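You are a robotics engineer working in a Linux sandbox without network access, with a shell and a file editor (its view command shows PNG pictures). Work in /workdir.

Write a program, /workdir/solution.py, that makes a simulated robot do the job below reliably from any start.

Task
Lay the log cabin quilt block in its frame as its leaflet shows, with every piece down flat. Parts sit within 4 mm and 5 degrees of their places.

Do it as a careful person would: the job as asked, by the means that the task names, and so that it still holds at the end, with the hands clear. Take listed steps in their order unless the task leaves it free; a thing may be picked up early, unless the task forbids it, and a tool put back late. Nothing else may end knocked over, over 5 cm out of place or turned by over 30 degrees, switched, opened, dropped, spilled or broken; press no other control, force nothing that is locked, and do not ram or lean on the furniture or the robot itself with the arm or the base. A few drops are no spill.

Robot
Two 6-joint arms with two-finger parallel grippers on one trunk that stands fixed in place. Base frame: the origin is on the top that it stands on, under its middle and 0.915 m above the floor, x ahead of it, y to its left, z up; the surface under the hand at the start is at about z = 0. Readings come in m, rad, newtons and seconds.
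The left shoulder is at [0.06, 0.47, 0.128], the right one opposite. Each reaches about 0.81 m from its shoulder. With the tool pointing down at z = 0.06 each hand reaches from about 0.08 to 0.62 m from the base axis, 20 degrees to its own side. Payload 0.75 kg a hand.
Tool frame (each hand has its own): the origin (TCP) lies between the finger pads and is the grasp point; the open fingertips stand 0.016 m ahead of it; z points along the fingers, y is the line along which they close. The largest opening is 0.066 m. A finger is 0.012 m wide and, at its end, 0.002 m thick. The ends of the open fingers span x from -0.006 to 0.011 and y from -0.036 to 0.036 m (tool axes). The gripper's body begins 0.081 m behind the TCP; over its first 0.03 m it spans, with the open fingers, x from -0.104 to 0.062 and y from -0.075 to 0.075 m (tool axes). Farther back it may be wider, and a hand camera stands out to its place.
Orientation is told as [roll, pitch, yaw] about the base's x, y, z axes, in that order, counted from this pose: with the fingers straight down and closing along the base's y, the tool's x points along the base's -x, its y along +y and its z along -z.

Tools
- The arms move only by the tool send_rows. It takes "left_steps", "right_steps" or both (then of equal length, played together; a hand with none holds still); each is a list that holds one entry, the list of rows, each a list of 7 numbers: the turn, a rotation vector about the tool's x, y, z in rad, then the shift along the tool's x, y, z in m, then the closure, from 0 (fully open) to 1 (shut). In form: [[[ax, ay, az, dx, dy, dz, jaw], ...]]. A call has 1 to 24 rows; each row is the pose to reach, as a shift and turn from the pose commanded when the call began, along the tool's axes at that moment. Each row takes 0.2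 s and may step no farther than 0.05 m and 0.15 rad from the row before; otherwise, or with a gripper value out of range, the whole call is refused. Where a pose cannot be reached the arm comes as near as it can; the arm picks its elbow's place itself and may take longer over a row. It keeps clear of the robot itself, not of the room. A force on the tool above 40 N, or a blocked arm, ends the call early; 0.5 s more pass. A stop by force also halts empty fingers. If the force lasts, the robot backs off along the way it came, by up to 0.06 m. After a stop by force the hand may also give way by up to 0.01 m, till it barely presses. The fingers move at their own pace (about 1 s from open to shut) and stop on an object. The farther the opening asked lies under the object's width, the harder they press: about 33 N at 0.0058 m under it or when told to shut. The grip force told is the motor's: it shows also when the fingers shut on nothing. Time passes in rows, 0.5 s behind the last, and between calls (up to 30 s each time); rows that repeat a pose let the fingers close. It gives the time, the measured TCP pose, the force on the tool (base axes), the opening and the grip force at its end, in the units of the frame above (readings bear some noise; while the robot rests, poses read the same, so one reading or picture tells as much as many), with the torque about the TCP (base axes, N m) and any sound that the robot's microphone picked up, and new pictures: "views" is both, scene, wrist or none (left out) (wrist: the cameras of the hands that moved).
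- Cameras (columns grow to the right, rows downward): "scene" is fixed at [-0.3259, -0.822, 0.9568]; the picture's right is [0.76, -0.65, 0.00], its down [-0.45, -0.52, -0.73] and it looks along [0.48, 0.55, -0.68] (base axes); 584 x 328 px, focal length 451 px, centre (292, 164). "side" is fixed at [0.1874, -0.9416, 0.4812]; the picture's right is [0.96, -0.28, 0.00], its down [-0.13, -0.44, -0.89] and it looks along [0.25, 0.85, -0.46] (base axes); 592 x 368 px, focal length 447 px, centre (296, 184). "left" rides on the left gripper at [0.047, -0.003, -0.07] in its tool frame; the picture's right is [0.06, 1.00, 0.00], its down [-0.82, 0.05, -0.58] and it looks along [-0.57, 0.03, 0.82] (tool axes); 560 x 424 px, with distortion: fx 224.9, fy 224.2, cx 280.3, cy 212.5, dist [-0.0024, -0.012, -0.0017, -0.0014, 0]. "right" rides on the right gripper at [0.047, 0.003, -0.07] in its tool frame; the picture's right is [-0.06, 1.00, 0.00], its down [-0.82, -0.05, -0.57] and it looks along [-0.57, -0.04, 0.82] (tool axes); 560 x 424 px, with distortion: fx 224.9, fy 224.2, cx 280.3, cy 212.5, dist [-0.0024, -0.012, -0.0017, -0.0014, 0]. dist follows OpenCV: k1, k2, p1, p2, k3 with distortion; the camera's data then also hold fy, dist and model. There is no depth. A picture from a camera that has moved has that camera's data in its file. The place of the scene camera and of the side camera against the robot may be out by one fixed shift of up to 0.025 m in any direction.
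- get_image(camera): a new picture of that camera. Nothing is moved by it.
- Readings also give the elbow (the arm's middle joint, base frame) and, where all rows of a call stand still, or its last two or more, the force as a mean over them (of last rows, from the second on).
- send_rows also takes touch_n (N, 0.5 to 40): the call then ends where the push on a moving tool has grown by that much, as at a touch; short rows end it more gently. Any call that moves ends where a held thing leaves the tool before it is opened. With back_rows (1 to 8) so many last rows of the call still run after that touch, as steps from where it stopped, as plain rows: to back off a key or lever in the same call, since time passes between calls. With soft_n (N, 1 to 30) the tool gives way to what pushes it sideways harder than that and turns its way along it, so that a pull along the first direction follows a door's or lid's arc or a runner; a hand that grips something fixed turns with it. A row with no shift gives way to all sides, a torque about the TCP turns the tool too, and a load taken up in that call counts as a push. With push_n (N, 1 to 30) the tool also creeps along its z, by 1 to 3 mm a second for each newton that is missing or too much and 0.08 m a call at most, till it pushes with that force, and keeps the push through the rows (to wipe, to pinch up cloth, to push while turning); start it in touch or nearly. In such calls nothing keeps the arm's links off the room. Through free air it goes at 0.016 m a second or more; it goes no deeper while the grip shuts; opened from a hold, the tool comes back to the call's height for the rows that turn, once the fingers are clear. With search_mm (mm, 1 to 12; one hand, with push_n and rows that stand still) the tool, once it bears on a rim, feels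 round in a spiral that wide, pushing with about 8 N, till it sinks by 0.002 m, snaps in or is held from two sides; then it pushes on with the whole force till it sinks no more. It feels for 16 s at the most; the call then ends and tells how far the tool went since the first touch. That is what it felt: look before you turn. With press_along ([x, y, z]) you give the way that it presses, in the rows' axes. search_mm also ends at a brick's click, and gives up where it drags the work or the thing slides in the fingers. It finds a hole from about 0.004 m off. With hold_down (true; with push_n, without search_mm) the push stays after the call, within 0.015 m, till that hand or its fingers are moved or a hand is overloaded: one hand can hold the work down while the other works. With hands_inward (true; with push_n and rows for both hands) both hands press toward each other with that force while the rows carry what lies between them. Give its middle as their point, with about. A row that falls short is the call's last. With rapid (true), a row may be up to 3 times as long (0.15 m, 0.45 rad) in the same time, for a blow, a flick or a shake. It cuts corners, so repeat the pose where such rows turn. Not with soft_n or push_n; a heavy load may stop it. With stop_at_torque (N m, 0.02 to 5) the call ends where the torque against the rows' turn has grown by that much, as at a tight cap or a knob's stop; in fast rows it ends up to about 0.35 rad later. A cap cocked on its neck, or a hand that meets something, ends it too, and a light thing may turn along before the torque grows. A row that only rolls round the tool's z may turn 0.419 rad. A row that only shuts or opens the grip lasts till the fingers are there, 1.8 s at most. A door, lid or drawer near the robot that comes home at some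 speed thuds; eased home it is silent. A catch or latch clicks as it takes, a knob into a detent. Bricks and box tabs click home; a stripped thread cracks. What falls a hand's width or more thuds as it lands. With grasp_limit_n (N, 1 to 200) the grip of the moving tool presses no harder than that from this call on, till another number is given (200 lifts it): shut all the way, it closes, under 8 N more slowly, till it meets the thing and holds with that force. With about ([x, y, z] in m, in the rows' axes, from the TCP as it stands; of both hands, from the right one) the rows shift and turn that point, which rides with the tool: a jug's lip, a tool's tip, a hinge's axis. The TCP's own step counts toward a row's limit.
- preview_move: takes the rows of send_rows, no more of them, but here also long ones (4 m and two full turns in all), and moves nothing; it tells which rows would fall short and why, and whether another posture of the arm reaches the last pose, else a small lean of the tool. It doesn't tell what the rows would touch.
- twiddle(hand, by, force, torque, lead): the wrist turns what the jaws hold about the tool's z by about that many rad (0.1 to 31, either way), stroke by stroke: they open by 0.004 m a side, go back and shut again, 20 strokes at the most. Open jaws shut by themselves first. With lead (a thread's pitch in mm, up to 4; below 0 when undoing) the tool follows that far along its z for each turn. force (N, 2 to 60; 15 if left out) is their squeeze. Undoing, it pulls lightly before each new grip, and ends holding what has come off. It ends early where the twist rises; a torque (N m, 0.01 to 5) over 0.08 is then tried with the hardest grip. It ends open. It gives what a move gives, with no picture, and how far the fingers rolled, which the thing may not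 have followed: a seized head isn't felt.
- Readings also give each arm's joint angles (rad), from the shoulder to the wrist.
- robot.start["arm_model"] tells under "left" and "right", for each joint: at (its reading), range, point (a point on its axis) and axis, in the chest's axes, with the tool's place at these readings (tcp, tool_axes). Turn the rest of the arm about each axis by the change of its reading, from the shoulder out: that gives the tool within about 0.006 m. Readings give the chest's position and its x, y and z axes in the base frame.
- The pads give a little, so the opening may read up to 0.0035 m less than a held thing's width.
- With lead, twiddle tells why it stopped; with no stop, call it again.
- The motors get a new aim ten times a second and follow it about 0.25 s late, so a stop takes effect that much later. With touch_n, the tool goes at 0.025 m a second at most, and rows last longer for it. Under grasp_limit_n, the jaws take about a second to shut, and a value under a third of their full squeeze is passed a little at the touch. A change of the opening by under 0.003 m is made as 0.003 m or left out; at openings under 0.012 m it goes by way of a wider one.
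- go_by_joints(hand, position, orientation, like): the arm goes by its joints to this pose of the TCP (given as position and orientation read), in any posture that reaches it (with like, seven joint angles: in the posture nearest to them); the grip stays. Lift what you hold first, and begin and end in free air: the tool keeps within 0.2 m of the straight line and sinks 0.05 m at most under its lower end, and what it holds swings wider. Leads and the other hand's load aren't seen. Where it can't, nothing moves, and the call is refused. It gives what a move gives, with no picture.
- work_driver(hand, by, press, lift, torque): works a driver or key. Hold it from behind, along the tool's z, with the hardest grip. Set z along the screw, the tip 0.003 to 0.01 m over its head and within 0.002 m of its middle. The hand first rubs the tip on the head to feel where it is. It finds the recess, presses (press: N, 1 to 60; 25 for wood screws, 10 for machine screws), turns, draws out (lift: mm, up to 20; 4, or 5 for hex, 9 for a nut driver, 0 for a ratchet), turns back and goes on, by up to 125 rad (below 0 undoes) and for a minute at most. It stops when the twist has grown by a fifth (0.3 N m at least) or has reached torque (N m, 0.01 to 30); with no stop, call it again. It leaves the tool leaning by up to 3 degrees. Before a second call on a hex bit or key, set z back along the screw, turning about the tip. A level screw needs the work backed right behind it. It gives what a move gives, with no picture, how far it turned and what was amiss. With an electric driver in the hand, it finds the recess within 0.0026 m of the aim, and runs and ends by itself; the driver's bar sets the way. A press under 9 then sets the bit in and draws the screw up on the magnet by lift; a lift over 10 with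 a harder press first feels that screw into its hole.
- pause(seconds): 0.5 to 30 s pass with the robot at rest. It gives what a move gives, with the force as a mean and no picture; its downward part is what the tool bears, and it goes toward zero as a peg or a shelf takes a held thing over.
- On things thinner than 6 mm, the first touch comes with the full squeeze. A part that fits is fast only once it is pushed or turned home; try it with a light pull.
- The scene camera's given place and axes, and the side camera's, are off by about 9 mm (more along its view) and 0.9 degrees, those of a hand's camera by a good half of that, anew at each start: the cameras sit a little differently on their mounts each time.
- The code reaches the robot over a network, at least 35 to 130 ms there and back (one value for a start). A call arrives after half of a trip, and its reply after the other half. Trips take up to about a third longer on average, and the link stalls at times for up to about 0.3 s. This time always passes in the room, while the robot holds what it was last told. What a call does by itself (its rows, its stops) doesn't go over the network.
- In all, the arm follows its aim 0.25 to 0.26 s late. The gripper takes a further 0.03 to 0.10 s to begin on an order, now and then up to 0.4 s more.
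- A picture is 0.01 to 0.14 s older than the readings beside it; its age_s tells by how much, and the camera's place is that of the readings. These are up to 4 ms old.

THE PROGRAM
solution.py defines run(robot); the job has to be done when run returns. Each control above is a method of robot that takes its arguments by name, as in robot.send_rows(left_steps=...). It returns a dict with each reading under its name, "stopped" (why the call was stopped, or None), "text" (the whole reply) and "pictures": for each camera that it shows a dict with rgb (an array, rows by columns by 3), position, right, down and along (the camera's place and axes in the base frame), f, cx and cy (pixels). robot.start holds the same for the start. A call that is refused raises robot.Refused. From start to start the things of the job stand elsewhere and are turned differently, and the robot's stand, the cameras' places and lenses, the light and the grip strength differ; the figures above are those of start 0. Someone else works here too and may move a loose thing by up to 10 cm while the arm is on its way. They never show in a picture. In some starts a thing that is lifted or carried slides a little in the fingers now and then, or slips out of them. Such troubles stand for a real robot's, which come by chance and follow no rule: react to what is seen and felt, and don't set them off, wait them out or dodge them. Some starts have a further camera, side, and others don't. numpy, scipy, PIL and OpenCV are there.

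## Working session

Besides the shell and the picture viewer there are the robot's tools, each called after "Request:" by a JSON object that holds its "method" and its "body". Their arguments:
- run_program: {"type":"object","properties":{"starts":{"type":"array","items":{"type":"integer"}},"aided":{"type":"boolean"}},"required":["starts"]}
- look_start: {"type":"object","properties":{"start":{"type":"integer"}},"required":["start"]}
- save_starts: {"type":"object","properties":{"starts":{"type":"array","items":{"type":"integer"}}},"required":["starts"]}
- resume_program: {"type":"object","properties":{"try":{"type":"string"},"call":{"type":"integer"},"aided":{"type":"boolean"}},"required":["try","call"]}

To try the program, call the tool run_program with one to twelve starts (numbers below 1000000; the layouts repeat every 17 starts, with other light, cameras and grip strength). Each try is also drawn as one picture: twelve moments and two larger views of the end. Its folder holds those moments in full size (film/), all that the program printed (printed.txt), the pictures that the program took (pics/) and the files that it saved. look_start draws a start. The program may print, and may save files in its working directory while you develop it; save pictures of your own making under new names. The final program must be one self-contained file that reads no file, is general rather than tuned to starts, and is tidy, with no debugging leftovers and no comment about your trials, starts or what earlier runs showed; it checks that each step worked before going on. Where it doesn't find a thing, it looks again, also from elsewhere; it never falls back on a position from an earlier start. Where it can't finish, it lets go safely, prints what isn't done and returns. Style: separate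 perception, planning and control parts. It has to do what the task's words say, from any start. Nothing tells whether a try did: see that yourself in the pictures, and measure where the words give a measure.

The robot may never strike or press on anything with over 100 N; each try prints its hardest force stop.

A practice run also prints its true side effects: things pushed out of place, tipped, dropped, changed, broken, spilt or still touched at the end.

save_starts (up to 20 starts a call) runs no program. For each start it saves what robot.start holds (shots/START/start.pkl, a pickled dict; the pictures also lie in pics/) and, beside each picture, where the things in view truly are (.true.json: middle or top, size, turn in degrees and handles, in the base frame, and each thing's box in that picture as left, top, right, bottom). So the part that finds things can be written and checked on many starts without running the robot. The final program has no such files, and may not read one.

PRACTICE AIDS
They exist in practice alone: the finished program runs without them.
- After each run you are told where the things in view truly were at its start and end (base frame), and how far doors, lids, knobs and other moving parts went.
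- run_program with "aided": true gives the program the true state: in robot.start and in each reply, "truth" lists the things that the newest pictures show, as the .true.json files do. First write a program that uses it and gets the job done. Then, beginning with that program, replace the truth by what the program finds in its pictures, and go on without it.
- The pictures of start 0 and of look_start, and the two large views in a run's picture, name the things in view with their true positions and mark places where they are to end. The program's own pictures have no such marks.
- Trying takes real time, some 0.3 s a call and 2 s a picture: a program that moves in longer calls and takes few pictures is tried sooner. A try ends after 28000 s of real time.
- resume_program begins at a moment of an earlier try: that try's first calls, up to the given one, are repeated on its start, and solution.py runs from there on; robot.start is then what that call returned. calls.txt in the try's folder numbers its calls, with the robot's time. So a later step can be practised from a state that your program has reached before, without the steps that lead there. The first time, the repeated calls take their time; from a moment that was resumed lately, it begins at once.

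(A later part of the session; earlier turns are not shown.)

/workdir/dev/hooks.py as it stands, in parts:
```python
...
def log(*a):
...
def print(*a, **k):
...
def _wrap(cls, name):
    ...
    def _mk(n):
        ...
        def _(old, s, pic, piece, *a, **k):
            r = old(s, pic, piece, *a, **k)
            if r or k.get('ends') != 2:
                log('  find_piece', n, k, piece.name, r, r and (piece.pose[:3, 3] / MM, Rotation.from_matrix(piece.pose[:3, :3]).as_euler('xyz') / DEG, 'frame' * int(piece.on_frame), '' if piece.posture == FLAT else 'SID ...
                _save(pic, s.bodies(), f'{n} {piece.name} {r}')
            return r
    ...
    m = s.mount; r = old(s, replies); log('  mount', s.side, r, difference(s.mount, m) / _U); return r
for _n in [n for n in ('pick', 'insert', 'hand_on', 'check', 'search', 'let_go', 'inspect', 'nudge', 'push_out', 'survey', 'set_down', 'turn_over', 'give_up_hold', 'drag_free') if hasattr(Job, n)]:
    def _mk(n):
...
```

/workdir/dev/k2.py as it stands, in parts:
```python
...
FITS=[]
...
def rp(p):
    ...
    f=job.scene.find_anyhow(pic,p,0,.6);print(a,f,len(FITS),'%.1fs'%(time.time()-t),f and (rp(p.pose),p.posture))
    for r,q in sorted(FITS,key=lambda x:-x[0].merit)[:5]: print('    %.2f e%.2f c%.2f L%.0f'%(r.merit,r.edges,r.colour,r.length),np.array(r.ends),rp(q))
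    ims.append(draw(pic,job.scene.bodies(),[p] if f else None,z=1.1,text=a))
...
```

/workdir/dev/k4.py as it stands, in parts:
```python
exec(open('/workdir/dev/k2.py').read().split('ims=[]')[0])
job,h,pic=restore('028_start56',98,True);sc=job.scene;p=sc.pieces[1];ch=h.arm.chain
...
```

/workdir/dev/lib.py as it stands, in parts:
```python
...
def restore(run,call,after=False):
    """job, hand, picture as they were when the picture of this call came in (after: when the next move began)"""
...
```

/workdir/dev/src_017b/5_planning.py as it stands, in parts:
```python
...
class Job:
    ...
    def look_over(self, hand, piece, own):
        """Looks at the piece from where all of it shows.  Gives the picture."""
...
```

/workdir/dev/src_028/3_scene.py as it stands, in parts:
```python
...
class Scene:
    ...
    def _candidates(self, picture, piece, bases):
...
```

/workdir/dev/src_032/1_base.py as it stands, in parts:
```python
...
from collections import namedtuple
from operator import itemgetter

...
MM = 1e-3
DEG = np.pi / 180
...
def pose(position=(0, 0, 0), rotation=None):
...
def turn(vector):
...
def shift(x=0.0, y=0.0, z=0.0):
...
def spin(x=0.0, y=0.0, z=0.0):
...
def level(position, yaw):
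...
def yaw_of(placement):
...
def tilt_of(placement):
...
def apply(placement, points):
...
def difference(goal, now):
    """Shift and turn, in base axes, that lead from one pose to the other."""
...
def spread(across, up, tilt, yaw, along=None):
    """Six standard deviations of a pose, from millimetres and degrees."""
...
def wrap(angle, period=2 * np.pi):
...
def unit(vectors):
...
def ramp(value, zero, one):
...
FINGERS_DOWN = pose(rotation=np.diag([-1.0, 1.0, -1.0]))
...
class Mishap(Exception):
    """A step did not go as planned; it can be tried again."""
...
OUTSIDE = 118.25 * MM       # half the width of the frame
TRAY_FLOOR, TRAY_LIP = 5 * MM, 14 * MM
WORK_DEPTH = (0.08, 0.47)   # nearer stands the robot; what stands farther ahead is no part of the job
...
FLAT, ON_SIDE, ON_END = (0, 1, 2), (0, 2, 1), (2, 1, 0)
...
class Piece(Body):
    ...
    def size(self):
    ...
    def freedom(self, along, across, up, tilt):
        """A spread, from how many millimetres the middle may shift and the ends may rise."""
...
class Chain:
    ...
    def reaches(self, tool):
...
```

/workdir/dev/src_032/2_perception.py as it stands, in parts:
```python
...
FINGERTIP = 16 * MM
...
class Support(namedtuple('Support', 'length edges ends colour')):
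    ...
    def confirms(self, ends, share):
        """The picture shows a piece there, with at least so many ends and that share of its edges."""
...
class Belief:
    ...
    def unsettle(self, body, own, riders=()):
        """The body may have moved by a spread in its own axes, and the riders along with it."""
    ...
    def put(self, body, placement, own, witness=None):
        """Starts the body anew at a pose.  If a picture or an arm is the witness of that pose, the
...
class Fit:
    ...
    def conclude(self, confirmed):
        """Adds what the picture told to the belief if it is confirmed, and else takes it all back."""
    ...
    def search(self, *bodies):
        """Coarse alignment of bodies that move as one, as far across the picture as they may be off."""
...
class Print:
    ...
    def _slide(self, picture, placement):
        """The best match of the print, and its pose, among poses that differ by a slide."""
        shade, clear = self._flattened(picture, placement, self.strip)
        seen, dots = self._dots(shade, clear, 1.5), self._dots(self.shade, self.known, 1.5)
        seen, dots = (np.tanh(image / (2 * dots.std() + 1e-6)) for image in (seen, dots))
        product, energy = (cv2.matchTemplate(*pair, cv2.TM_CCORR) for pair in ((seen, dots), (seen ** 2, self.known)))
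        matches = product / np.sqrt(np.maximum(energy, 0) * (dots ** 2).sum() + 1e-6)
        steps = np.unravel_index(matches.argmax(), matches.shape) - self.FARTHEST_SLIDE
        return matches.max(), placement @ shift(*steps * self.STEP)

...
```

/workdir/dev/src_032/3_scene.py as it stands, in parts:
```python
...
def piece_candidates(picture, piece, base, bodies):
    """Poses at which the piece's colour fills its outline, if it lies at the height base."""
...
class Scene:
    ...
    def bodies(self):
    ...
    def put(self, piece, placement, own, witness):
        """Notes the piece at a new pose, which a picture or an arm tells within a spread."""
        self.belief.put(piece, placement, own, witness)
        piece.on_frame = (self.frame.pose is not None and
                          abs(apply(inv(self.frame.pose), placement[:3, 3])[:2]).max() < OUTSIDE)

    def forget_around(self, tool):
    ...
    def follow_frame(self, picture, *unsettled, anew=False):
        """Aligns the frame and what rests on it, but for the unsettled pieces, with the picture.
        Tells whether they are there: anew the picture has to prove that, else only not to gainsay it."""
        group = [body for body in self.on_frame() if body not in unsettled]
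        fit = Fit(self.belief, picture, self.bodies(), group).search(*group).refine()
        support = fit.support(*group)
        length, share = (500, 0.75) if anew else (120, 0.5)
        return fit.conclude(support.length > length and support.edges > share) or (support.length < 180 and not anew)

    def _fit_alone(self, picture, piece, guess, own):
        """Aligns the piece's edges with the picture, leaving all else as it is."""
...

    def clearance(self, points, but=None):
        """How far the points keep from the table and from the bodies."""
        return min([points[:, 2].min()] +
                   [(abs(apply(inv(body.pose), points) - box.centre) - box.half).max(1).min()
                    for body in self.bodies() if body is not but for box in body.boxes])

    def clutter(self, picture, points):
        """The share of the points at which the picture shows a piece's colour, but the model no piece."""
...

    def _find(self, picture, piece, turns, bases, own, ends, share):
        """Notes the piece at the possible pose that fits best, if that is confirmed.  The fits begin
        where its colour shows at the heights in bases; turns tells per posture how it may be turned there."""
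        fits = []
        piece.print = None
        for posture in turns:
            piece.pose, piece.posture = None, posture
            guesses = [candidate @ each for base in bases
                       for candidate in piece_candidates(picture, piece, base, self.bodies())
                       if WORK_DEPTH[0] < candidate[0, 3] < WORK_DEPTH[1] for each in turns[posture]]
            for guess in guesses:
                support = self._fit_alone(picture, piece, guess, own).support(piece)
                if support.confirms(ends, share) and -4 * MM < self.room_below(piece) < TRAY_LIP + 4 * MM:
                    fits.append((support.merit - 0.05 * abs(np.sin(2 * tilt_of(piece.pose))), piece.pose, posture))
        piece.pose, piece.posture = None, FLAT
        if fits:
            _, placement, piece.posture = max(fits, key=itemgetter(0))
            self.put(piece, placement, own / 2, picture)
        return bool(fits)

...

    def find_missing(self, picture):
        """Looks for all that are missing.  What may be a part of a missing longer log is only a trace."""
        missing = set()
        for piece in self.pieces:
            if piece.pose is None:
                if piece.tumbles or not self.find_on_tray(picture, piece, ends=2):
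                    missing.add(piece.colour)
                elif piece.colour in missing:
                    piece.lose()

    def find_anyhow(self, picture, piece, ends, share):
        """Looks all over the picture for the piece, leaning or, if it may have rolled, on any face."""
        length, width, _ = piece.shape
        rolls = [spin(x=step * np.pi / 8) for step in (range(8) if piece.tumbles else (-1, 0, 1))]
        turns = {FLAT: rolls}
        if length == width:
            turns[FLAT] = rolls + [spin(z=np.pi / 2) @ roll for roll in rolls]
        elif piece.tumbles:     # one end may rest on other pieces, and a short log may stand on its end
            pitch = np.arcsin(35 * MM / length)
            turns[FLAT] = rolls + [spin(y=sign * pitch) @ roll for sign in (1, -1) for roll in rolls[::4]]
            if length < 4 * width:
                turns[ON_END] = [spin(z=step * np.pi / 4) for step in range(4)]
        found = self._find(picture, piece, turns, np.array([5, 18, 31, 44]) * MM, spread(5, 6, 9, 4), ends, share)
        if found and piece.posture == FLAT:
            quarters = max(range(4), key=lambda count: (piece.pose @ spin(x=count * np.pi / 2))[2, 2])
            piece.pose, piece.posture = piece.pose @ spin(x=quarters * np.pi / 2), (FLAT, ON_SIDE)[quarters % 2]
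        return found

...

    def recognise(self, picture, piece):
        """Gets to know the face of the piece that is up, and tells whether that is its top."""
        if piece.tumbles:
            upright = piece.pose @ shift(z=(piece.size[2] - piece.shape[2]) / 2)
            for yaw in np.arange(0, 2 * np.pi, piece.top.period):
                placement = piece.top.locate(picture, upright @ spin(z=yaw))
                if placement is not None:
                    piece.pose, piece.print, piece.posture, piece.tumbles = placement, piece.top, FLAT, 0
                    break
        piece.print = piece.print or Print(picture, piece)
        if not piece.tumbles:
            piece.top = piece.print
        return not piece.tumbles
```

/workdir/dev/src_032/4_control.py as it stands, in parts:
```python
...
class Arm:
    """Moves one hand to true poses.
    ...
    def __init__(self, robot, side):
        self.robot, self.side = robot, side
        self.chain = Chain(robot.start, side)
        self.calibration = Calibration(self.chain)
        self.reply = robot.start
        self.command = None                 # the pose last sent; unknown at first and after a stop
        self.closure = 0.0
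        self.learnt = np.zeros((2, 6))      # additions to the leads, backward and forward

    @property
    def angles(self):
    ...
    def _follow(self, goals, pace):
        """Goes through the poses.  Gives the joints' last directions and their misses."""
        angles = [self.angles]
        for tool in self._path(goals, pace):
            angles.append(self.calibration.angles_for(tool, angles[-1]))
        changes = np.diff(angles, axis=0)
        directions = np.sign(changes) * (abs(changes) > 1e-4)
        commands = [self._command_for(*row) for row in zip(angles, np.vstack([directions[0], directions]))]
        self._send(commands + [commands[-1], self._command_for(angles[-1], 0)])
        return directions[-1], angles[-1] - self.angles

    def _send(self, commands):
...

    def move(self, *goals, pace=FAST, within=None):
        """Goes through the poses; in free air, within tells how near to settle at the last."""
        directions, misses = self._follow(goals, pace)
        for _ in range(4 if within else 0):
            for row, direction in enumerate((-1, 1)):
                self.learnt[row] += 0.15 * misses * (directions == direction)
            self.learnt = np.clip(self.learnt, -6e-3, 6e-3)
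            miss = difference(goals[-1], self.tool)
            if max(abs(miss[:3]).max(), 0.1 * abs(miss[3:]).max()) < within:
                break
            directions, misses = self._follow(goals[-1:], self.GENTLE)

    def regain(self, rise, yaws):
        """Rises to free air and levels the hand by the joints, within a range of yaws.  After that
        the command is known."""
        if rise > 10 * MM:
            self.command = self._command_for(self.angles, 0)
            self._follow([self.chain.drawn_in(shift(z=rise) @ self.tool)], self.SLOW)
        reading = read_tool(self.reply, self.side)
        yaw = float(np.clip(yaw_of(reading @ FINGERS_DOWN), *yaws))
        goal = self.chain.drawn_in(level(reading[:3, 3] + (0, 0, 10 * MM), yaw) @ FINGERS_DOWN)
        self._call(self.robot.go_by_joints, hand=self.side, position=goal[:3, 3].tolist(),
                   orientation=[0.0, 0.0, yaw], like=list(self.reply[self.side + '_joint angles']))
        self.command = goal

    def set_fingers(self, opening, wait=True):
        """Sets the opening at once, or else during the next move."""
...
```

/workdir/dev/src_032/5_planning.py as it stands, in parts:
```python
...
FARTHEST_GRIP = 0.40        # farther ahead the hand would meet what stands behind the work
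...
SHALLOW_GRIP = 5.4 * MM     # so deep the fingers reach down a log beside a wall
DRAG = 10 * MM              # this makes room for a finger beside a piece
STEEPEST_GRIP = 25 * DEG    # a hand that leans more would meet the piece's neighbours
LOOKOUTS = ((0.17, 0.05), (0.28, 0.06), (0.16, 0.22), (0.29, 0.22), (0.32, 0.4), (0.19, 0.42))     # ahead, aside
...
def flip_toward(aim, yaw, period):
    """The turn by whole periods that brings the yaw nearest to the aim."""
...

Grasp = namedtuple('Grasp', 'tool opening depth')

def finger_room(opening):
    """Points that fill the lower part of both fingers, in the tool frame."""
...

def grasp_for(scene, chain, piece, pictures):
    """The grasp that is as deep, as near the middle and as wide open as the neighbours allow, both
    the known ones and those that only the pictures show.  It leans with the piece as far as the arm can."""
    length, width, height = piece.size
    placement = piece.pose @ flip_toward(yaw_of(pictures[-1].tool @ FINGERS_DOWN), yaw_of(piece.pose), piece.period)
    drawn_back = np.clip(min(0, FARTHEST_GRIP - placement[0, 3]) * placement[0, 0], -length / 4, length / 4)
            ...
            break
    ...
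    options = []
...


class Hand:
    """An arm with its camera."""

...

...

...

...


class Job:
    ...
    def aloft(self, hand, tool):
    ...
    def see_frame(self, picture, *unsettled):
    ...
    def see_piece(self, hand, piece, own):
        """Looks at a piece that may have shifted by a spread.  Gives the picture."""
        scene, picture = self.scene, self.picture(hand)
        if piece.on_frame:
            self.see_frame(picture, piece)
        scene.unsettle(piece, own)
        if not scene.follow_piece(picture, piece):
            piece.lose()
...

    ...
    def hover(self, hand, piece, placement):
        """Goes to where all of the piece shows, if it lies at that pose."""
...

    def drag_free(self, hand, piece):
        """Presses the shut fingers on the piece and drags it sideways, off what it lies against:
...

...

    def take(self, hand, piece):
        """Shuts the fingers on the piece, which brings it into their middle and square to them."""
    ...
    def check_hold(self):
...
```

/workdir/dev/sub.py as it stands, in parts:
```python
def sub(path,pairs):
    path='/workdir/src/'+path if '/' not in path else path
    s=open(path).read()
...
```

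View /workdir/v/o.jpg

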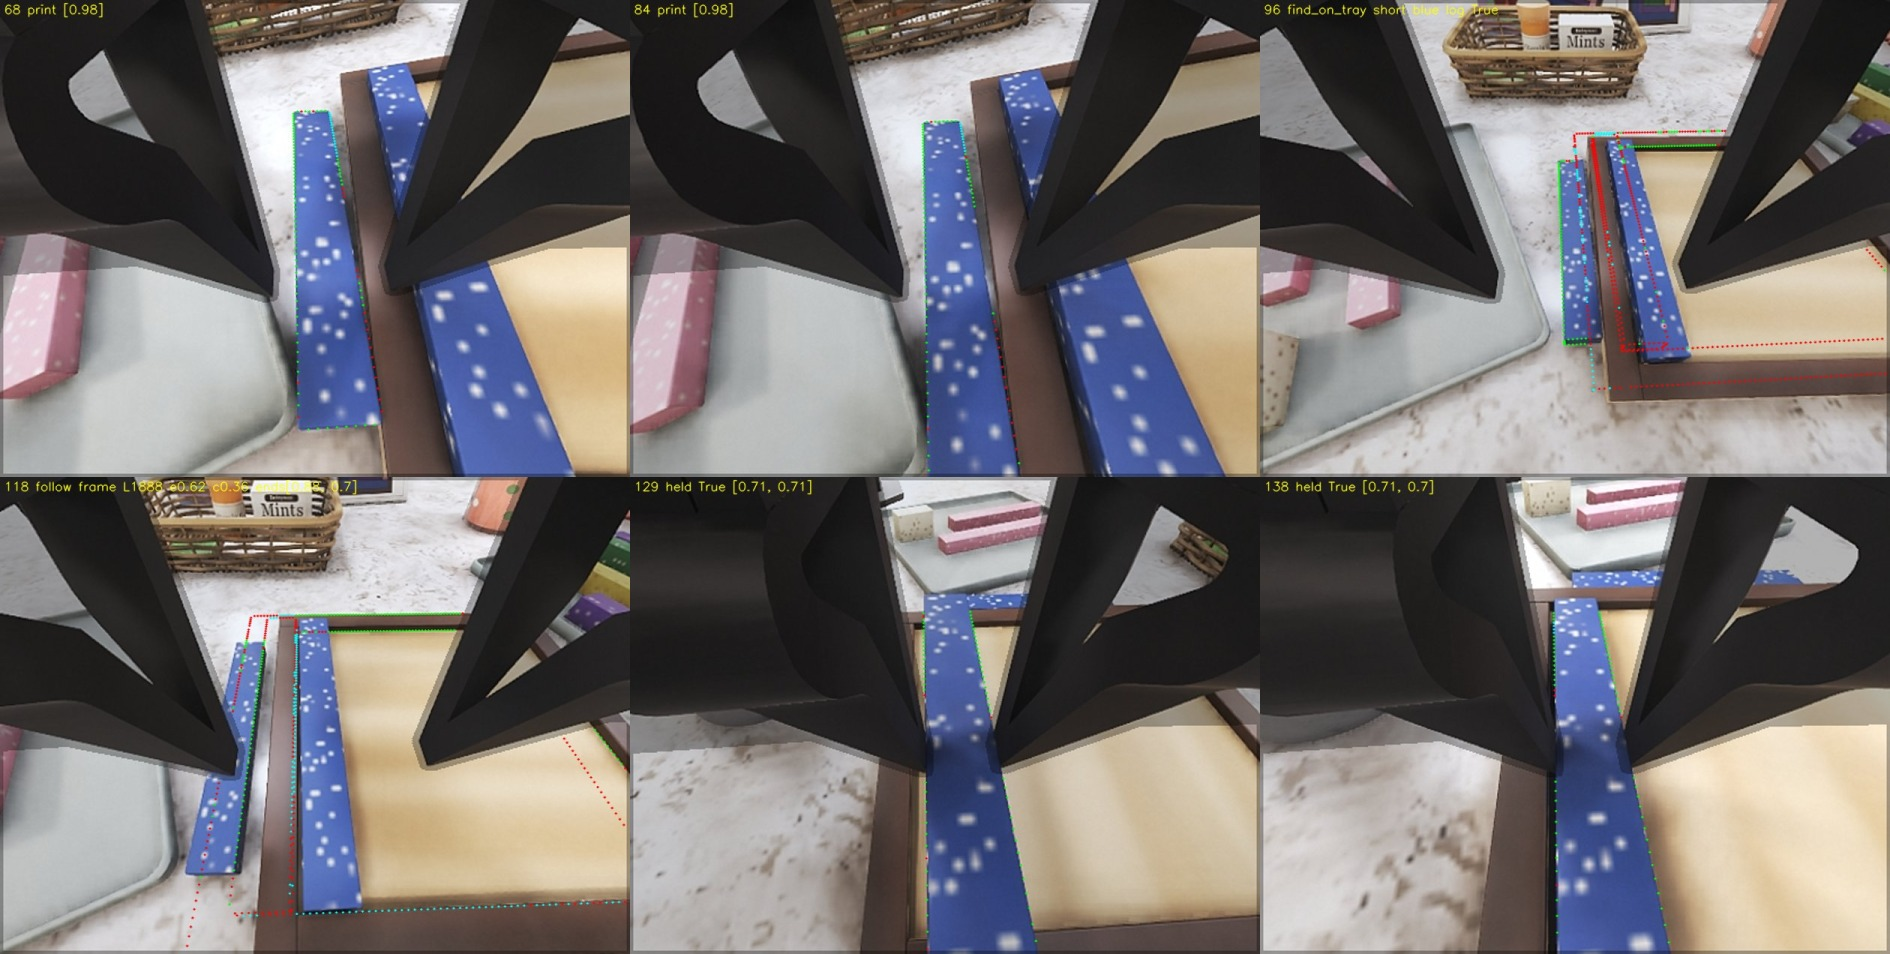

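```bash
cd /workdir && python3 - <<'EOF'
import re,glob,numpy as np
R=[]
for f in sorted(glob.glob('runs/02[68]_*/log.txt')+glob.glob('runs/032_*/log.txt')):
    for l in open(f):
        m=re.match(r'\[\s*(\d+).*follow frame (True|False) L(\d+) e([\d.]+) c([\d.]+)',l)
        if m: R.append((f[5:-8],int(m[1]),m[2],int(m[3]),float(m[4]),float(m[5])))
A=np.array([r[3:] for r in R]);print(len(R))
for q in (0.1,.5,1,5,50): print(q,np.percentile(A,q,axis=0))
for r in sorted(R,key=lambda r:r[4]+r[5])[:30]: print(r)
# blocked descents: z miss at the last move before a take
M=[]
for f in sorted(glob.glob('runs/02[68]_*/log.txt')+glob.glob('runs/032_*/log.txt')):
    L=open(f).read().split('\n');inpick=False;n=0
    for i,l in enumerate(L):
        if ' PICK ' in l: inpick=True;n=0
        if 'DRAG_FREE' in l: n=-4
        if inpick and re.search(r' (INSERT|HAND_ON|TURN_OVER|PRINT) ',l):
            mv=[x for x in L[max(i-4,0):i] if ' move ' in x]
            ok='PRINT' not in l
            x=mv[-2] if ok and len(mv)>1 else mv[-1] if mv else None
            if x:
                v=[float(t) for t in re.search(r'miss \[(.*?)\]',x)[1].split()]; M.append((v[2],ok,f[5:-8],x[:5],l[12:70]))
            inpick=False
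print(len(M),np.percentile([m[0] for m in M if m[1]],[1,50,95,99]))
for m in sorted(M,reverse=True)[:34]: print(m)
EOF
```

```text
3075
0.1 [134.036     0.46222   0.42   ]
0.5 [180.37     0.6      0.5237]
1 [196.     0.64   0.63]
5 [222.     0.75   0.82]
50 [1.364e+03 9.100e-01 9.400e-01]
('026_start39', 93, 'False', 0, 0.0, 0.0)
('032_start67', 129, 'False', 923, 0.34, 0.42)
('032_start67', 129, 'False', 930, 0.49, 0.42)
('032_start67', 118, 'True', 1888, 0.62, 0.36)
('032_start67', 122, 'True', 1088, 0.67, 0.32)
('032_start67', 154, 'True', 441, 0.56, 0.5)
('032_start67', 143, 'True', 500, 0.57, 0.5)
('028_start55', 155, 'True', 639, 0.56, 0.52)
('032_start66', 265, 'False', 1951, 0.37, 0.73)
('032_start67', 150, 'True', 442, 0.62, 0.48)
('032_start67', 161, 'True', 439, 0.58, 0.52)
('032_start67', 165, 'True', 455, 0.61, 0.52)
('032_start67', 120, 'True', 2060, 0.68, 0.55)
('028_start43', 130, 'True', 240, 0.81, 0.45)
('028_start54', 289, 'True', 507, 0.63, 0.72)
('032_start67', 138, 'True', 461, 0.85, 0.52)
('032_start64', 110, 'True', 266, 0.67, 0.72)
('032_start61', 138, 'True', 621, 0.96, 0.44)
('028_start60', 125, 'True', 193, 0.95, 0.46)
('026_start47', 221, 'True', 547, 0.76, 0.65)
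('028_start55', 337, 'True', 663, 0.71, 0.71)
('032_start64', 117, 'True', 623, 0.97, 0.45)
('028_start60', 255, 'True', 623, 0.83, 0.61)
('032_start71', 158, 'True', 275, 0.87, 0.58)
('026_start41', 91, 'False', 126, 0.46, 1.0)
('026_start45', 198, 'True', 683, 0.6, 0.87)
('028_start54', 293, 'True', 632, 0.69, 0.78)
('032_start64', 171, 'True', 764, 0.92, 0.55)
('028_start44', 89, 'True', 835, 0.74, 0.74)
('028_start60', 131, 'True', 257, 0.85, 0.63)
757 [-1.   0.1  0.8  1. ]
(14.5, False, '028_start55', '[373 ', 'PRINT Mishap: the short yellow log is not in the fingers.')
(14.2, False, '032_start67', '[112 ', 'PRINT Mishap: the short blue log is not in the fingers.')
(9.3, True, '032_start61', '[453 ', 'TURN_OVER right long cream log')
(7.5, False, '032_start62', '[136 ', 'PRINT Mishap: the short blue log is not in the fingers.')
(7.3, False, '032_start67', '[ 90 ', 'PRINT Mishap: the short blue log is not in the fingers.')
(7.3, False, '032_start67', '[ 74 ', 'PRINT Mishap: the short blue log is not in the fingers.')
(6.7, True, '032_start71', '[ 45 ', 'TURN_OVER left long blue log')
(6.6, False, '028_start53', '[ 61 ', 'PRINT Mishap: the long blue log is not in the fingers.')
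(6.5, False, '032_start62', '[ 60 ', 'PRINT Mishap: the long blue log is not in the fingers.')
(6.1, False, '026_start43', '[ 43 ', 'PRINT Mishap: the long blue log is not in the fingers.')
(5.9, False, '032_start62', '[ 76 ', 'PRINT Mishap: the long blue log is not in the fingers.')
(5.8, False, '032_start62', '[ 92 ', 'PRINT Mishap: the long blue log is not in the fingers.')
(5.7, False, '032_start66', '[450 ', 'PRINT Mishap: the short green log is not in the fingers.')
(5.5, False, '032_start66', '[248 ', 'PRINT Mishap: the long purple log is not in the fingers.')
(5.4, False, '028_start54', '[ 44 ', 'PRINT Mishap: the left arm stopped: stopped in row 1 (left')
(3.9, False, '028_start57', '[ 67 ', 'PRINT Mishap: the long blue log is not in the fingers.')
(3.3, False, '032_start69', '[274 ', 'PRINT Mishap: the right arm stopped: stopped in row 8 (rig')
(2.7, False, '028_start56', '[ 97 ', 'PRINT Mishap: a pose is out of reach.')
(2.5, False, '032_start62', '[ 39 ', 'PRINT Mishap: the left arm stopped: stopped in row 8 (left')
(1.8, False, '028_start56', '[ 99 ', 'PRINT Mishap: a pose is out of reach.')
(1.7, True, '028_start55', '[310 ', 'INSERT right long yellow log')
(1.5, True, '032_start70', '[206 ', 'TURN_OVER left short pink log')
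(1.3, True, '028_start59', '[ 44 ', 'INSERT left long blue log')
(1.2, True, '026_start43', '[ 59 ', 'TURN_OVER left long blue log')
(1.1, False, '032_start69', '[ 46 ', 'PRINT Mishap: the short blue log is not where it was.')
(1.0, True, '032_start71', '[294 ', 'INSERT right long yellow log')
(1.0, True, '032_start71', '[221 ', 'INSERT right short pink log')
(1.0, True, '028_start51', '[ 24 ', 'INSERT left long blue log')
(1.0, True, '026_start40', '[ 47 ', 'HAND_ON left short blue log')
(0.9, True, '032_start63', '[254 ', 'INSERT right long yellow log')
(0.9, True, '032_start63', '[131 ', 'INSERT right long pink log')
(0.9, True, '032_start61', '[164 ', 'HAND_ON left short pink log')
(0.9, True, '028_start60', '[ 48 ', 'HAND_ON left short blue log')
(0.9, True, '028_start58', '[237 ', 'INSERT right short purple log')
```

```bash
cd /workdir && cat > /tmp/ed.py <<'EOF'
exec(open('/workdir/dev/sub.py').read())
def between(f,a,b,new):
    p='/workdir/src/'+f; s=open(p).read(); i=s.index(a); j=s.index(b,i); open(p,'w').write(s[:i]+new+s[j:])
sub('3_scene.py',[
("""        piece.on_frame = (self.frame.pose is not None and
                          abs(apply(inv(self.frame.pose), placement[:3, 3])[:2]).max() < OUTSIDE)
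""","""        piece.on_frame = self.by_frame(placement, within=0)

    def by_frame(self, placement, within=45 * MM):
        return (self.frame.pose is not None and
                abs(apply(inv(self.frame.pose), placement[:3, 3])[:2]).max() < OUTSIDE + within)
"""),
("""        return fit.conclude(support.length > length and support.edges > share) or (support.length < 180 and not anew)
""","""        confirmed = support.length > length and support.edges > max(share, 1.15 - support.colour)
        return fit.conclude(confirmed) or (support.length < 180 and not anew)
"""),
('''    def clearance(self, points, but=None):
        """How far the points keep from the table and from the bodies."""
        return min([points[:, 2].min()] +
                   [(abs(apply(inv(body.pose), points) - box.centre) - box.half).max(1).min()
                    for body in self.bodies() if body is not but for box in body.boxes])
''','''    def clearance(self, points, but, traces=True):
        """How far the points keep from the table, from the bodies and from where lost pieces were last."""
        places = {piece: piece.trace for piece in self.pieces if traces and piece.pose is None}
        places.update({body: body.pose for body in self.bodies()})
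        return min([points[:, 2].min()] +
                   [(abs(apply(inv(place), points) - box.centre) - box.half).max(1).min()
                    for body, place in places.items() if body is not but and place is not None for box in body.boxes])
'''),
("""        if not piece.tumbles:
            piece.top = piece.print
""","""        if not piece.tumbles and piece.posture == FLAT:
            piece.top = piece.print
"""),
])
between('3_scene.py',"    def _find(self, picture","    def find_missing",'''    def _candidates(self, picture, piece, base, glimpse):
        """Level poses at the height base where the piece may be; if it has been glimpsed, only near there."""
        found = [each for each in piece_candidates(picture, piece, base, self.bodies())
                 if WORK_DEPTH[0] < each[0, 3] < WORK_DEPTH[1]]
        if glimpse is None:
            return found
        near = [each for each in found if norm(difference(each, glimpse)[:2]) < 40 * MM + piece.size[0] / 5]
        return near + [level((*glimpse[:2, 3], base + piece.size[2] / 2), yaw_of(glimpse))]

    def _could_rest(self, piece):
        points = apply(piece.pose, piece.points(25))
        return (self.clearance(points, but=piece, traces=False) > -4 * MM
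                and self.clearance(points, but=piece) < TRAY_LIP + 4 * MM)

    def _find(self, picture, piece, glimpse, turns, bases, own, ends, share):
        """Notes the piece at the possible pose that fits best, if that is confirmed.  The fits begin at
        the candidates for the heights in bases; turns tells per posture how it may be turned there."""
        fits = []
        piece.print = None
        for posture in turns:
            piece.pose, piece.posture = None, posture
            candidates = [each for base in bases for each in self._candidates(picture, piece, base, glimpse)]
            for candidate, change in product(candidates, turns[posture]):
                support = self._fit_alone(picture, piece, candidate @ change, own).support(piece)
                if support.confirms(ends, share) and self._could_rest(piece):
                    fits.append((support.merit - 0.05 * abs(np.sin(2 * tilt_of(piece.pose))), piece.pose, posture))
        piece.pose, piece.posture = None, FLAT
        if fits:
            _, placement, piece.posture = max(fits, key=itemgetter(0))
            self.put(piece, placement, own / 2, picture)
        return bool(fits)

    def find_on_tray(self, picture, piece, ends, glimpse=None):
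        """Looks for the piece, lying flat on a tray."""
        own = piece.freedom(6, 5, 6, 0)
        return self._find(picture, piece, glimpse, {FLAT: [pose()]}, [TRAY_FLOOR], own, ends, share=0.8)

''')
between('3_scene.py',"    def find_anyhow","    def recognise",'''    def find_anyhow(self, picture, piece, ends, share, glimpse=None):
        """Looks for the piece, leaning or on any face.  A log that is about as high as wide would be taken
        for lying on its side too easily, so that is tried only once its top is known."""
        length, width, height = piece.shape
        steps = range(8) if piece.tumbles or abs(width - height) > 3 * MM else (0, 1, -1)
        rolls = [spin(x=step * np.pi / 8) for step in steps]
        if length == width:
            turns = {FLAT: rolls + [spin(z=np.pi / 2) @ roll for roll in rolls]}
        else:
            pitch = np.arcsin(35 * MM / length)     # one end rests on other pieces
            turns = {FLAT: rolls + [spin(y=sign * pitch) @ roll for sign in (1, -1) for roll in rolls[::4]]}
            if length < 4 * width:
                turns[ON_END] = [spin(z=step * np.pi / 4) for step in range(4)]
        bases = np.array([5, 18, 31, 44]) * MM
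        found = self._find(picture, piece, glimpse, turns, bases, spread(5, 6, 9, 4), ends, share)
        if found and piece.posture == FLAT:
            quarters = max(range(4), key=lambda count: (piece.pose @ spin(x=count * np.pi / 2))[2, 2])
            piece.pose, piece.posture = piece.pose @ spin(x=quarters * np.pi / 2), (FLAT, ON_SIDE)[quarters % 2]
        return found

    def find_closely(self, picture, piece, glimpse):
        """Looks for the piece in a picture from just above where it was glimpsed."""
        if self.find_on_tray(picture, piece, ends=1, glimpse=glimpse) and self.recognise(picture, piece):
            return
        if self.find_anyhow(picture, piece, ends=1, share=0.8, glimpse=glimpse):
            self.recognise(picture, piece)

''')
sub('1_base.py',[("from operator import itemgetter","from itertools import product\nfrom operator import itemgetter")])
sub('2_perception.py',[("""        product, energy = (cv2.matchTemplate(*pair, cv2.TM_CCORR) for pair in ((seen, dots), (seen ** 2, self.known)))
        matches = product /""","""        overlap, energy = (cv2.matchTemplate(*pair, cv2.TM_CCORR) for pair in ((seen, dots), (seen ** 2, self.known)))
        matches = overlap /""")])

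sub('4_control.py',[
("""        self.learnt = np.zeros((2, 6))      # additions to the leads, backward and forward
""","""        self.learnt = np.zeros((2, 6))      # additions to the leads, backward and forward
        self._misses = np.zeros((2, 6))     # how far the joints fell short in the last move, likewise
"""),
('''        """Goes through the poses.  Gives the joints' last directions and their misses."""
''',''),
("""        return directions[-1], angles[-1] - self.angles
""","""        self._misses = (angles[-1] - self.angles) * (directions[-1] == np.c_[[-1, 1]])
"""),
])
between('4_control.py',"    def move(","    def regain",'''    def move(self, *goals, pace=FAST, within=None):
        """Goes through the poses; in free air, within tells how near to settle at the last."""
        self._follow(goals, pace)
        if within:
            self.settle(goals[-1], within)

    def settle(self, goal, within):
        """Corrects the last move, which has to have ended in free air, and learns from its miss."""
        for _ in range(4):
            self.learnt = np.clip(self.learnt + 0.15 * self._misses, -6e-3, 6e-3)
            miss = difference(goal, self.tool)
            if max(abs(miss[:3]).max(), 0.1 * abs(miss[3:]).max()) < within:
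                break
            self._follow([goal], self.GENTLE)

''')

sub('5_planning.py',[
("DRAG = 10 * MM              # this makes room for a finger beside a piece\n",""),
("Grasp = namedtuple('Grasp', 'tool opening depth')","Grasp = namedtuple('Grasp', 'merit room tool opening depth')"),
("""        if piece.on_frame:
            self.see_frame(picture, piece)
""","""        if scene.by_frame(piece.pose):
            self.see_frame(picture, piece)
"""),
("""                if piece.on_frame:
                    self.see_frame(picture)
                scene.find_closely(picture, piece)
""","""                if scene.by_frame(glimpse):
                    self.see_frame(picture)
                scene.find_closely(picture, piece, glimpse)
"""),
])
between('5_planning.py',"def grasp_for(","class Hand:",'''def hold_along(piece, placement):
    """Where along its x the piece is best taken: at its middle, unless that is too far ahead."""
    return np.clip(min(0, FARTHEST_GRIP - placement[0, 3]) * placement[0, 0], -piece.size[0] / 4, piece.size[0] / 4)


def grasp_for(scene, chain, piece, pictures, way=(0, 0, 0)):
    """The grasp, for the piece shifted by a way, that is as deep, as near the middle and as wide open as
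    the neighbours allow, both the known ones and those that only the pictures show.  It leans with the
    piece as far as the arm can."""
    length, width, height = piece.size
    flip = flip_toward(yaw_of(pictures[-1].tool @ FINGERS_DOWN), yaw_of(piece.pose), piece.period)
    placement = shift(*way) @ piece.pose @ flip
    best = hold_along(piece, placement)
    others = [along for along in np.linspace(-0.35, 0.35, 11) * (length - 10 * MM)
              if apply(placement, (along, 0, 0))[0] < FARTHEST_GRIP]
    for steepest in np.linspace(STEEPEST_GRIP, 0, 6):
        righting = turn(unit(np.cross(placement[2, :3], (0, 0, -1))) * max(0, tilt_of(placement) - steepest))
        if chain.reaches(placement @ pose(rotation=righting) @ shift(z=height / 2 + 30 * MM) @ FINGERS_DOWN):
            break
    depths, plays = (min(11 * MM, 0.6 * height), 6 * MM), (8 * MM, 5 * MM, 3 * MM)
    if piece.snags:         # something unknown, such as a tray's lip, is close by
        depths, plays = [SHALLOW_GRIP], [3.5 * MM]
    options = []
    for along, depth, play in product([best] + others, depths, plays):
        tool = placement @ pose((along, 0, 0), righting) @ shift(z=height / 2 + FINGERTIP - depth) @ FINGERS_DOWN
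        opening = min(width + 2 * play, Arm.WIDEST)
        fingers = apply(tool, finger_room(opening))
        room = min(scene.clearance(fingers, but=piece), 2.5 * MM)
        doubt = max(scene.clutter(picture, fingers) for picture in pictures)
        merit = 10 * room + depth + play - 0.2 * abs(along - best) - ramp(doubt, 0.03, 0.12) * 40 * MM
        options.append(Grasp(merit, room, tool, opening, depth))
    return max(options, key=itemgetter(0))


def drag_for(scene, chain, piece, picture):
    """The way by which to drag the piece sideways, if the fingers have no room beside it; else None.
    Where it is not known what is in their way, that is toward the frame, and next time from it."""
    too_low = piece.pose[2, 3] + piece.size[2] / 2 < TRAY_LIP + 3.5 * MM     # to be taken above a tray's lip
    stuck = piece.snags >= (1 if too_low else 2)
    here = grasp_for(scene, chain, piece, [picture])
    if here.room > -1 * MM and not stuck:
        return None
    sideways = unit(here.tool[:3, 1] * (1, 1, 0))
    sideways *= np.copysign(1, sideways @ difference(scene.frame.pose, piece.pose)[:3]) * (1 if piece.snags % 2 else -1)
    options = []
    for distance in np.array([12, 8, 4, -4, -8, -12]) * MM:
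        way = distance * sideways
        lifted = apply(piece.pose, piece.points(25)) + way + (0, 0, piece.size[2] / 2)
        crowding = min(scene.clearance(lifted, but=piece), 0)
        options.append((grasp_for(scene, chain, piece, [picture], way).merit + 3 * crowding + 0.2 * distance, way))
    merit, way = max(options, key=itemgetter(0))
    return way if stuck or merit > here.merit + 10 * MM else None


''')
between('5_planning.py',"    def drag_free(","    def take(",'''    def look_over(self, hand, piece):
        hand.arm.set_fingers(piece.size[1] + 16 * MM, wait=False)
        self.hover(hand, piece, piece.pose)
        return self.see_piece(hand, piece, piece.freedom(2, 2, 0.5, 0))

    def drag(self, hand, piece, way):
        """Presses the shut fingers on the piece and drags it by a way, and by as much more as the arm yields."""
        arm = hand.arm
        top = apply(piece.pose, (hold_along(piece, piece.pose), 0, piece.size[2] / 2))
        touching = level(top - way / 3, yaw_of(arm.tool @ FINGERS_DOWN)) @ shift(z=FINGERTIP) @ FINGERS_DOWN
        pressing = shift(z=-4 * MM) @ touching
        arm.set_fingers(0)
        arm.move(shift(z=10 * MM) @ touching, within=1.5 * MM)
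        arm.move(pressing, shift(*way + 3 * MM * unit(way)) @ pressing, pace=Arm.GENTLE)
        arm.move(shift(z=10 * MM) @ arm.tool, pace=Arm.GENTLE)
        piece.pose = shift(*way) @ piece.pose
        self.scene.unsettle(piece, piece.freedom(2, 4, 0, 0))
        if self.scene.by_frame(piece.pose):
            self.scene.unsettle(self.scene.frame, 3 * self.JOLT)

    def reach_down(self, hand, piece, grasp):
        """Lowers the open fingers around the piece."""
        arm = hand.arm
        if abs(arm.opening - grasp.opening) > 3 * MM:
            arm.set_fingers(grasp.opening)
        arm.move(grasp.tool @ shift(z=-grasp.depth - 4 * MM), pace=Arm.SLOW)
        if self.scene.by_frame(piece.pose):
            self.scene.unsettle(self.scene.frame, self.JOLT / 2)
        arm.move(grasp.tool, pace=Arm.GENTLE)
        if difference(arm.tool, grasp.tool)[2] > 3.5 * MM:
            raise Mishap(f'the fingers do not get down beside the {piece.name}')
        arm.settle(grasp.tool, within=1 * MM)

    def pick(self, hand, piece):
        arm, scene = hand.arm, self.scene
        picture = self.look_over(hand, piece)
        way = drag_for(scene, arm.chain, piece, picture)
        if way is not None:
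            self.drag(hand, piece, way)
            picture = self.look_over(hand, piece)
        grasp = grasp_for(scene, arm.chain, piece, [picture])
        arm.move(grasp.tool @ shift(z=-grasp.depth - 10 * MM))
        closer = self.see_piece(hand, piece, piece.freedom(0.5, 0.5, 0, 0))
        grasp = grasp_for(scene, arm.chain, piece, [picture, closer])
        self.origin = piece.pose
        if piece.footing is None:
            piece.footing = level(piece.pose[:3, 3] - (0, 0, piece.size[2] / 2), wrap(yaw_of(piece.pose), np.pi))
        piece.snags += 1
        self.reach_down(hand, piece, grasp)
        self.take(hand, piece)
        piece.snags = 0
        arm.move(self.aloft(hand, arm.tool), pace=Arm.SLOW)
        self.check_hold()

''')
EOF
python3 /tmp/ed.py && sed -i "s/'drag_free')/'drag', 'reach_down')/; s/log('  find_piece', n, k, piece.name/log('  find_piece', n, {'ends': k.get('ends')}, piece.name/" dev/hooks.py && cat >> dev/hooks.py <<'EOF'
@_wrap(Arm, 'settle')
def _(old, s, goal, within):
    c = _S['call']; old(s, goal, within)
    if _S['call'] > c and _sys._getframe(2).f_code.co_name != 'move': log('  settle', 'miss', difference(s.tool, goal) / _U, 'calls', _S['call'] - c)
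_grasp_for, _drag_for = grasp_for, drag_for
def grasp_for(*a):
    g = _grasp_for(*a)
    if _sys._getframe(1).f_code.co_name == 'pick' and g.merit < 0.03: log('  GRASP merit %.0f room %.1f op %.0f depth %.0f' % (g.merit / MM, g.room / MM, g.opening / MM, g.depth / MM))
    return g
def drag_for(*a):
    w = _drag_for(*a)
    if w is not None: log('  WAY', w / MM, 'snags', a[2].snags)
    return w
EOF
dev/build.sh final; awk 'length>120{print FILENAME": "FNR": "length}' solution.py
cat > dev/k5.py <<'EOF'
# close look with the logged glimpse:  run:call:piece:tumbles:x:y:yaw
exec(open('/workdir/dev/k2.py').read().split('ims=[]')[0])
for a in sys.argv[1:]:
    run,c,name,tb,x,y,yaw=a.split(':');run=run.replace('_','_start')
    job,h,pic=restore(run,int(c));sc=job.scene;p=sc.pieces[int(name)];t=time.time();p.tumbles=int(tb)
    p.pose=None; g=level((float(x)*MM,float(y)*MM,.02),float(yaw)*DEG)
    if sc.by_frame(g): print('frame',sc.follow_frame(pic))
    f=sc.find_on_tray(pic,p,1,g); print(a,'tray',f and rp(p.pose)); FITS.clear()
    f=sc.find_anyhow(pic,p,1,.8,g);print('   any',len(FITS),'%.1fs'%(time.time()-t),f and (rp(p.pose),p.posture))
    for r,q in sorted(FITS,key=lambda x:-x[0].merit)[:2]: print('      %.2f e%.2f c%.2f L%.0f'%(r.merit,r.edges,r.colour,r.length),np.array(r.ends),rp(q))
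EOF
export OMP_NUM_THREADS=1; python3 dev/k5.py 032_62:160:1:1:187.5:15.1:-16.9 032_62:179:1:1:194.8:21.3:-16.7 032_65:389:11:0:169:249.9:-84 032_72:235:4:1:350.2:-405.7:9.8 032_72:241:4:1:350.2:-405.7:9.8 032_67:118:1:1:236.3:-12.8:-9 028_43:600:10:1:225:-154:12 028_54:535:11:1:326.6:-119:82
```

```text
1978 solution.py
frame True
032_62:160:1:1:187.5:15.1:-16.9 tray False
   any 48 5.9s (array([188.077,  15.617,  36.569,   0.063,  -0.322, -16.923]), (0, 1, 2))
      1.47 e0.99 c1.00 L318 [0.875 1.   ] [187.975  15.726  37.007   0.705  -0.165 -16.917]
      1.47 e0.99 c1.00 L318 [0.875 1.   ] [187.948  15.734  37.09    0.666  -0.118 -16.905]
frame True
032_62:179:1:1:194.8:21.3:-16.7 tray False
   any 48 5.7s (array([191.279,  19.055,  36.715,   4.948,  -0.448, -16.472]), (0, 1, 2))
      1.48 e0.99 c0.99 L335 [0.875 1.   ] [191.279  19.055  36.715   4.948  -0.448 -16.472]
      1.47 e0.98 c0.99 L335 [0.874 1.   ] [191.081  18.756  37.084   1.46   -0.183 -16.541]
032_65:389:11:0:169:249.9:-84 tray False
   any 84 7.6s (array([163.369, 251.467,  29.104,  -0.075,  -0.279,   1.495]), (2, 1, 0))
      1.47 e0.98 c0.98 L272 [1. 1.] [163.369 251.467  29.104  -0.075  -0.279   1.495]
      1.47 e0.98 c0.98 L272 [1. 1.] [163.36  251.412  28.874  -0.029  -0.264   1.519]
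032_72:235:4:1:350.2:-405.7:9.8 tray [ 349.723 -403.142   15.443    0.       0.       9.755]
   any 108 8.9s (array([ 350.306, -402.989,   14.125,    0.206,   -0.784,    9.769]), (0, 1, 2))
      1.39 e0.90 c0.99 L419 [1. 1.] [ 350.354 -402.847   13.938    1.091   -0.83     9.813]
      1.39 e0.90 c0.99 L420 [1. 1.] [ 350.306 -402.989   14.125    0.206   -0.784    9.769]
032_72:241:4:1:350.2:-405.7:9.8 tray [ 349.664 -403.552   15.455    0.       0.       9.622]
   any 108 10.5s (array([ 349.905, -403.491,   14.886,    0.17 ,   -0.35 ,    9.634]), (0, 1, 2))
      1.37 e0.88 c0.99 L421 [1. 1.] [ 349.905 -403.491   14.886    0.17    -0.35     9.634]
      1.37 e0.87 c0.99 L421 [1. 1.] [ 349.932 -403.446   14.801    0.316   -0.395    9.665]
frame False
032_67:118:1:1:236.3:-12.8:-9 tray [240.921  42.918   6.423   0.      0.    -10.281]
   any 156 14.1s (array([216.073,  -9.938,  30.282,  -3.934,  -6.493,  -8.318]), (0, 1, 2))
      1.50 e1.00 c1.00 L336 [1. 1.] [216.073  -9.938  30.282  -3.934  -6.493  -8.318]
      1.50 e1.00 c1.00 L339 [0.964 1.   ] [216.058  -9.832  30.187  -3.059  -6.76   -8.776]
frame True
028_43:600:10:1:225:-154:12 tray False
   any 128 9.3s (array([ 236.63 , -153.196,   46.508,   -0.026,   32.697,   12.07 ]), (0, 1, 2))
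      1.49 e1.00 c0.98 L263 [1. 1.] [ 236.389 -153.215   47.021    0.023   32.81    12.133]
      1.49 e1.00 c0.98 L265 [1. 1.] [ 235.656 -153.299   48.34     0.179   33.107   12.117]
frame True
028_54:535:11:1:326.6:-119:82 tray False
   any 128 10.3s (array([ 329.286, -110.538,   41.525,    0.325,    0.454,  -87.565]), (2, 1, 0))
      1.50 e1.00 c0.99 L275 [1. 1.] [ 329.286 -110.538   41.525    0.325    0.454  -87.565]
      1.49 e1.00 c0.99 L276 [1. 1.] [ 329.405 -110.293   40.593    0.185    0.34   -87.512]
```

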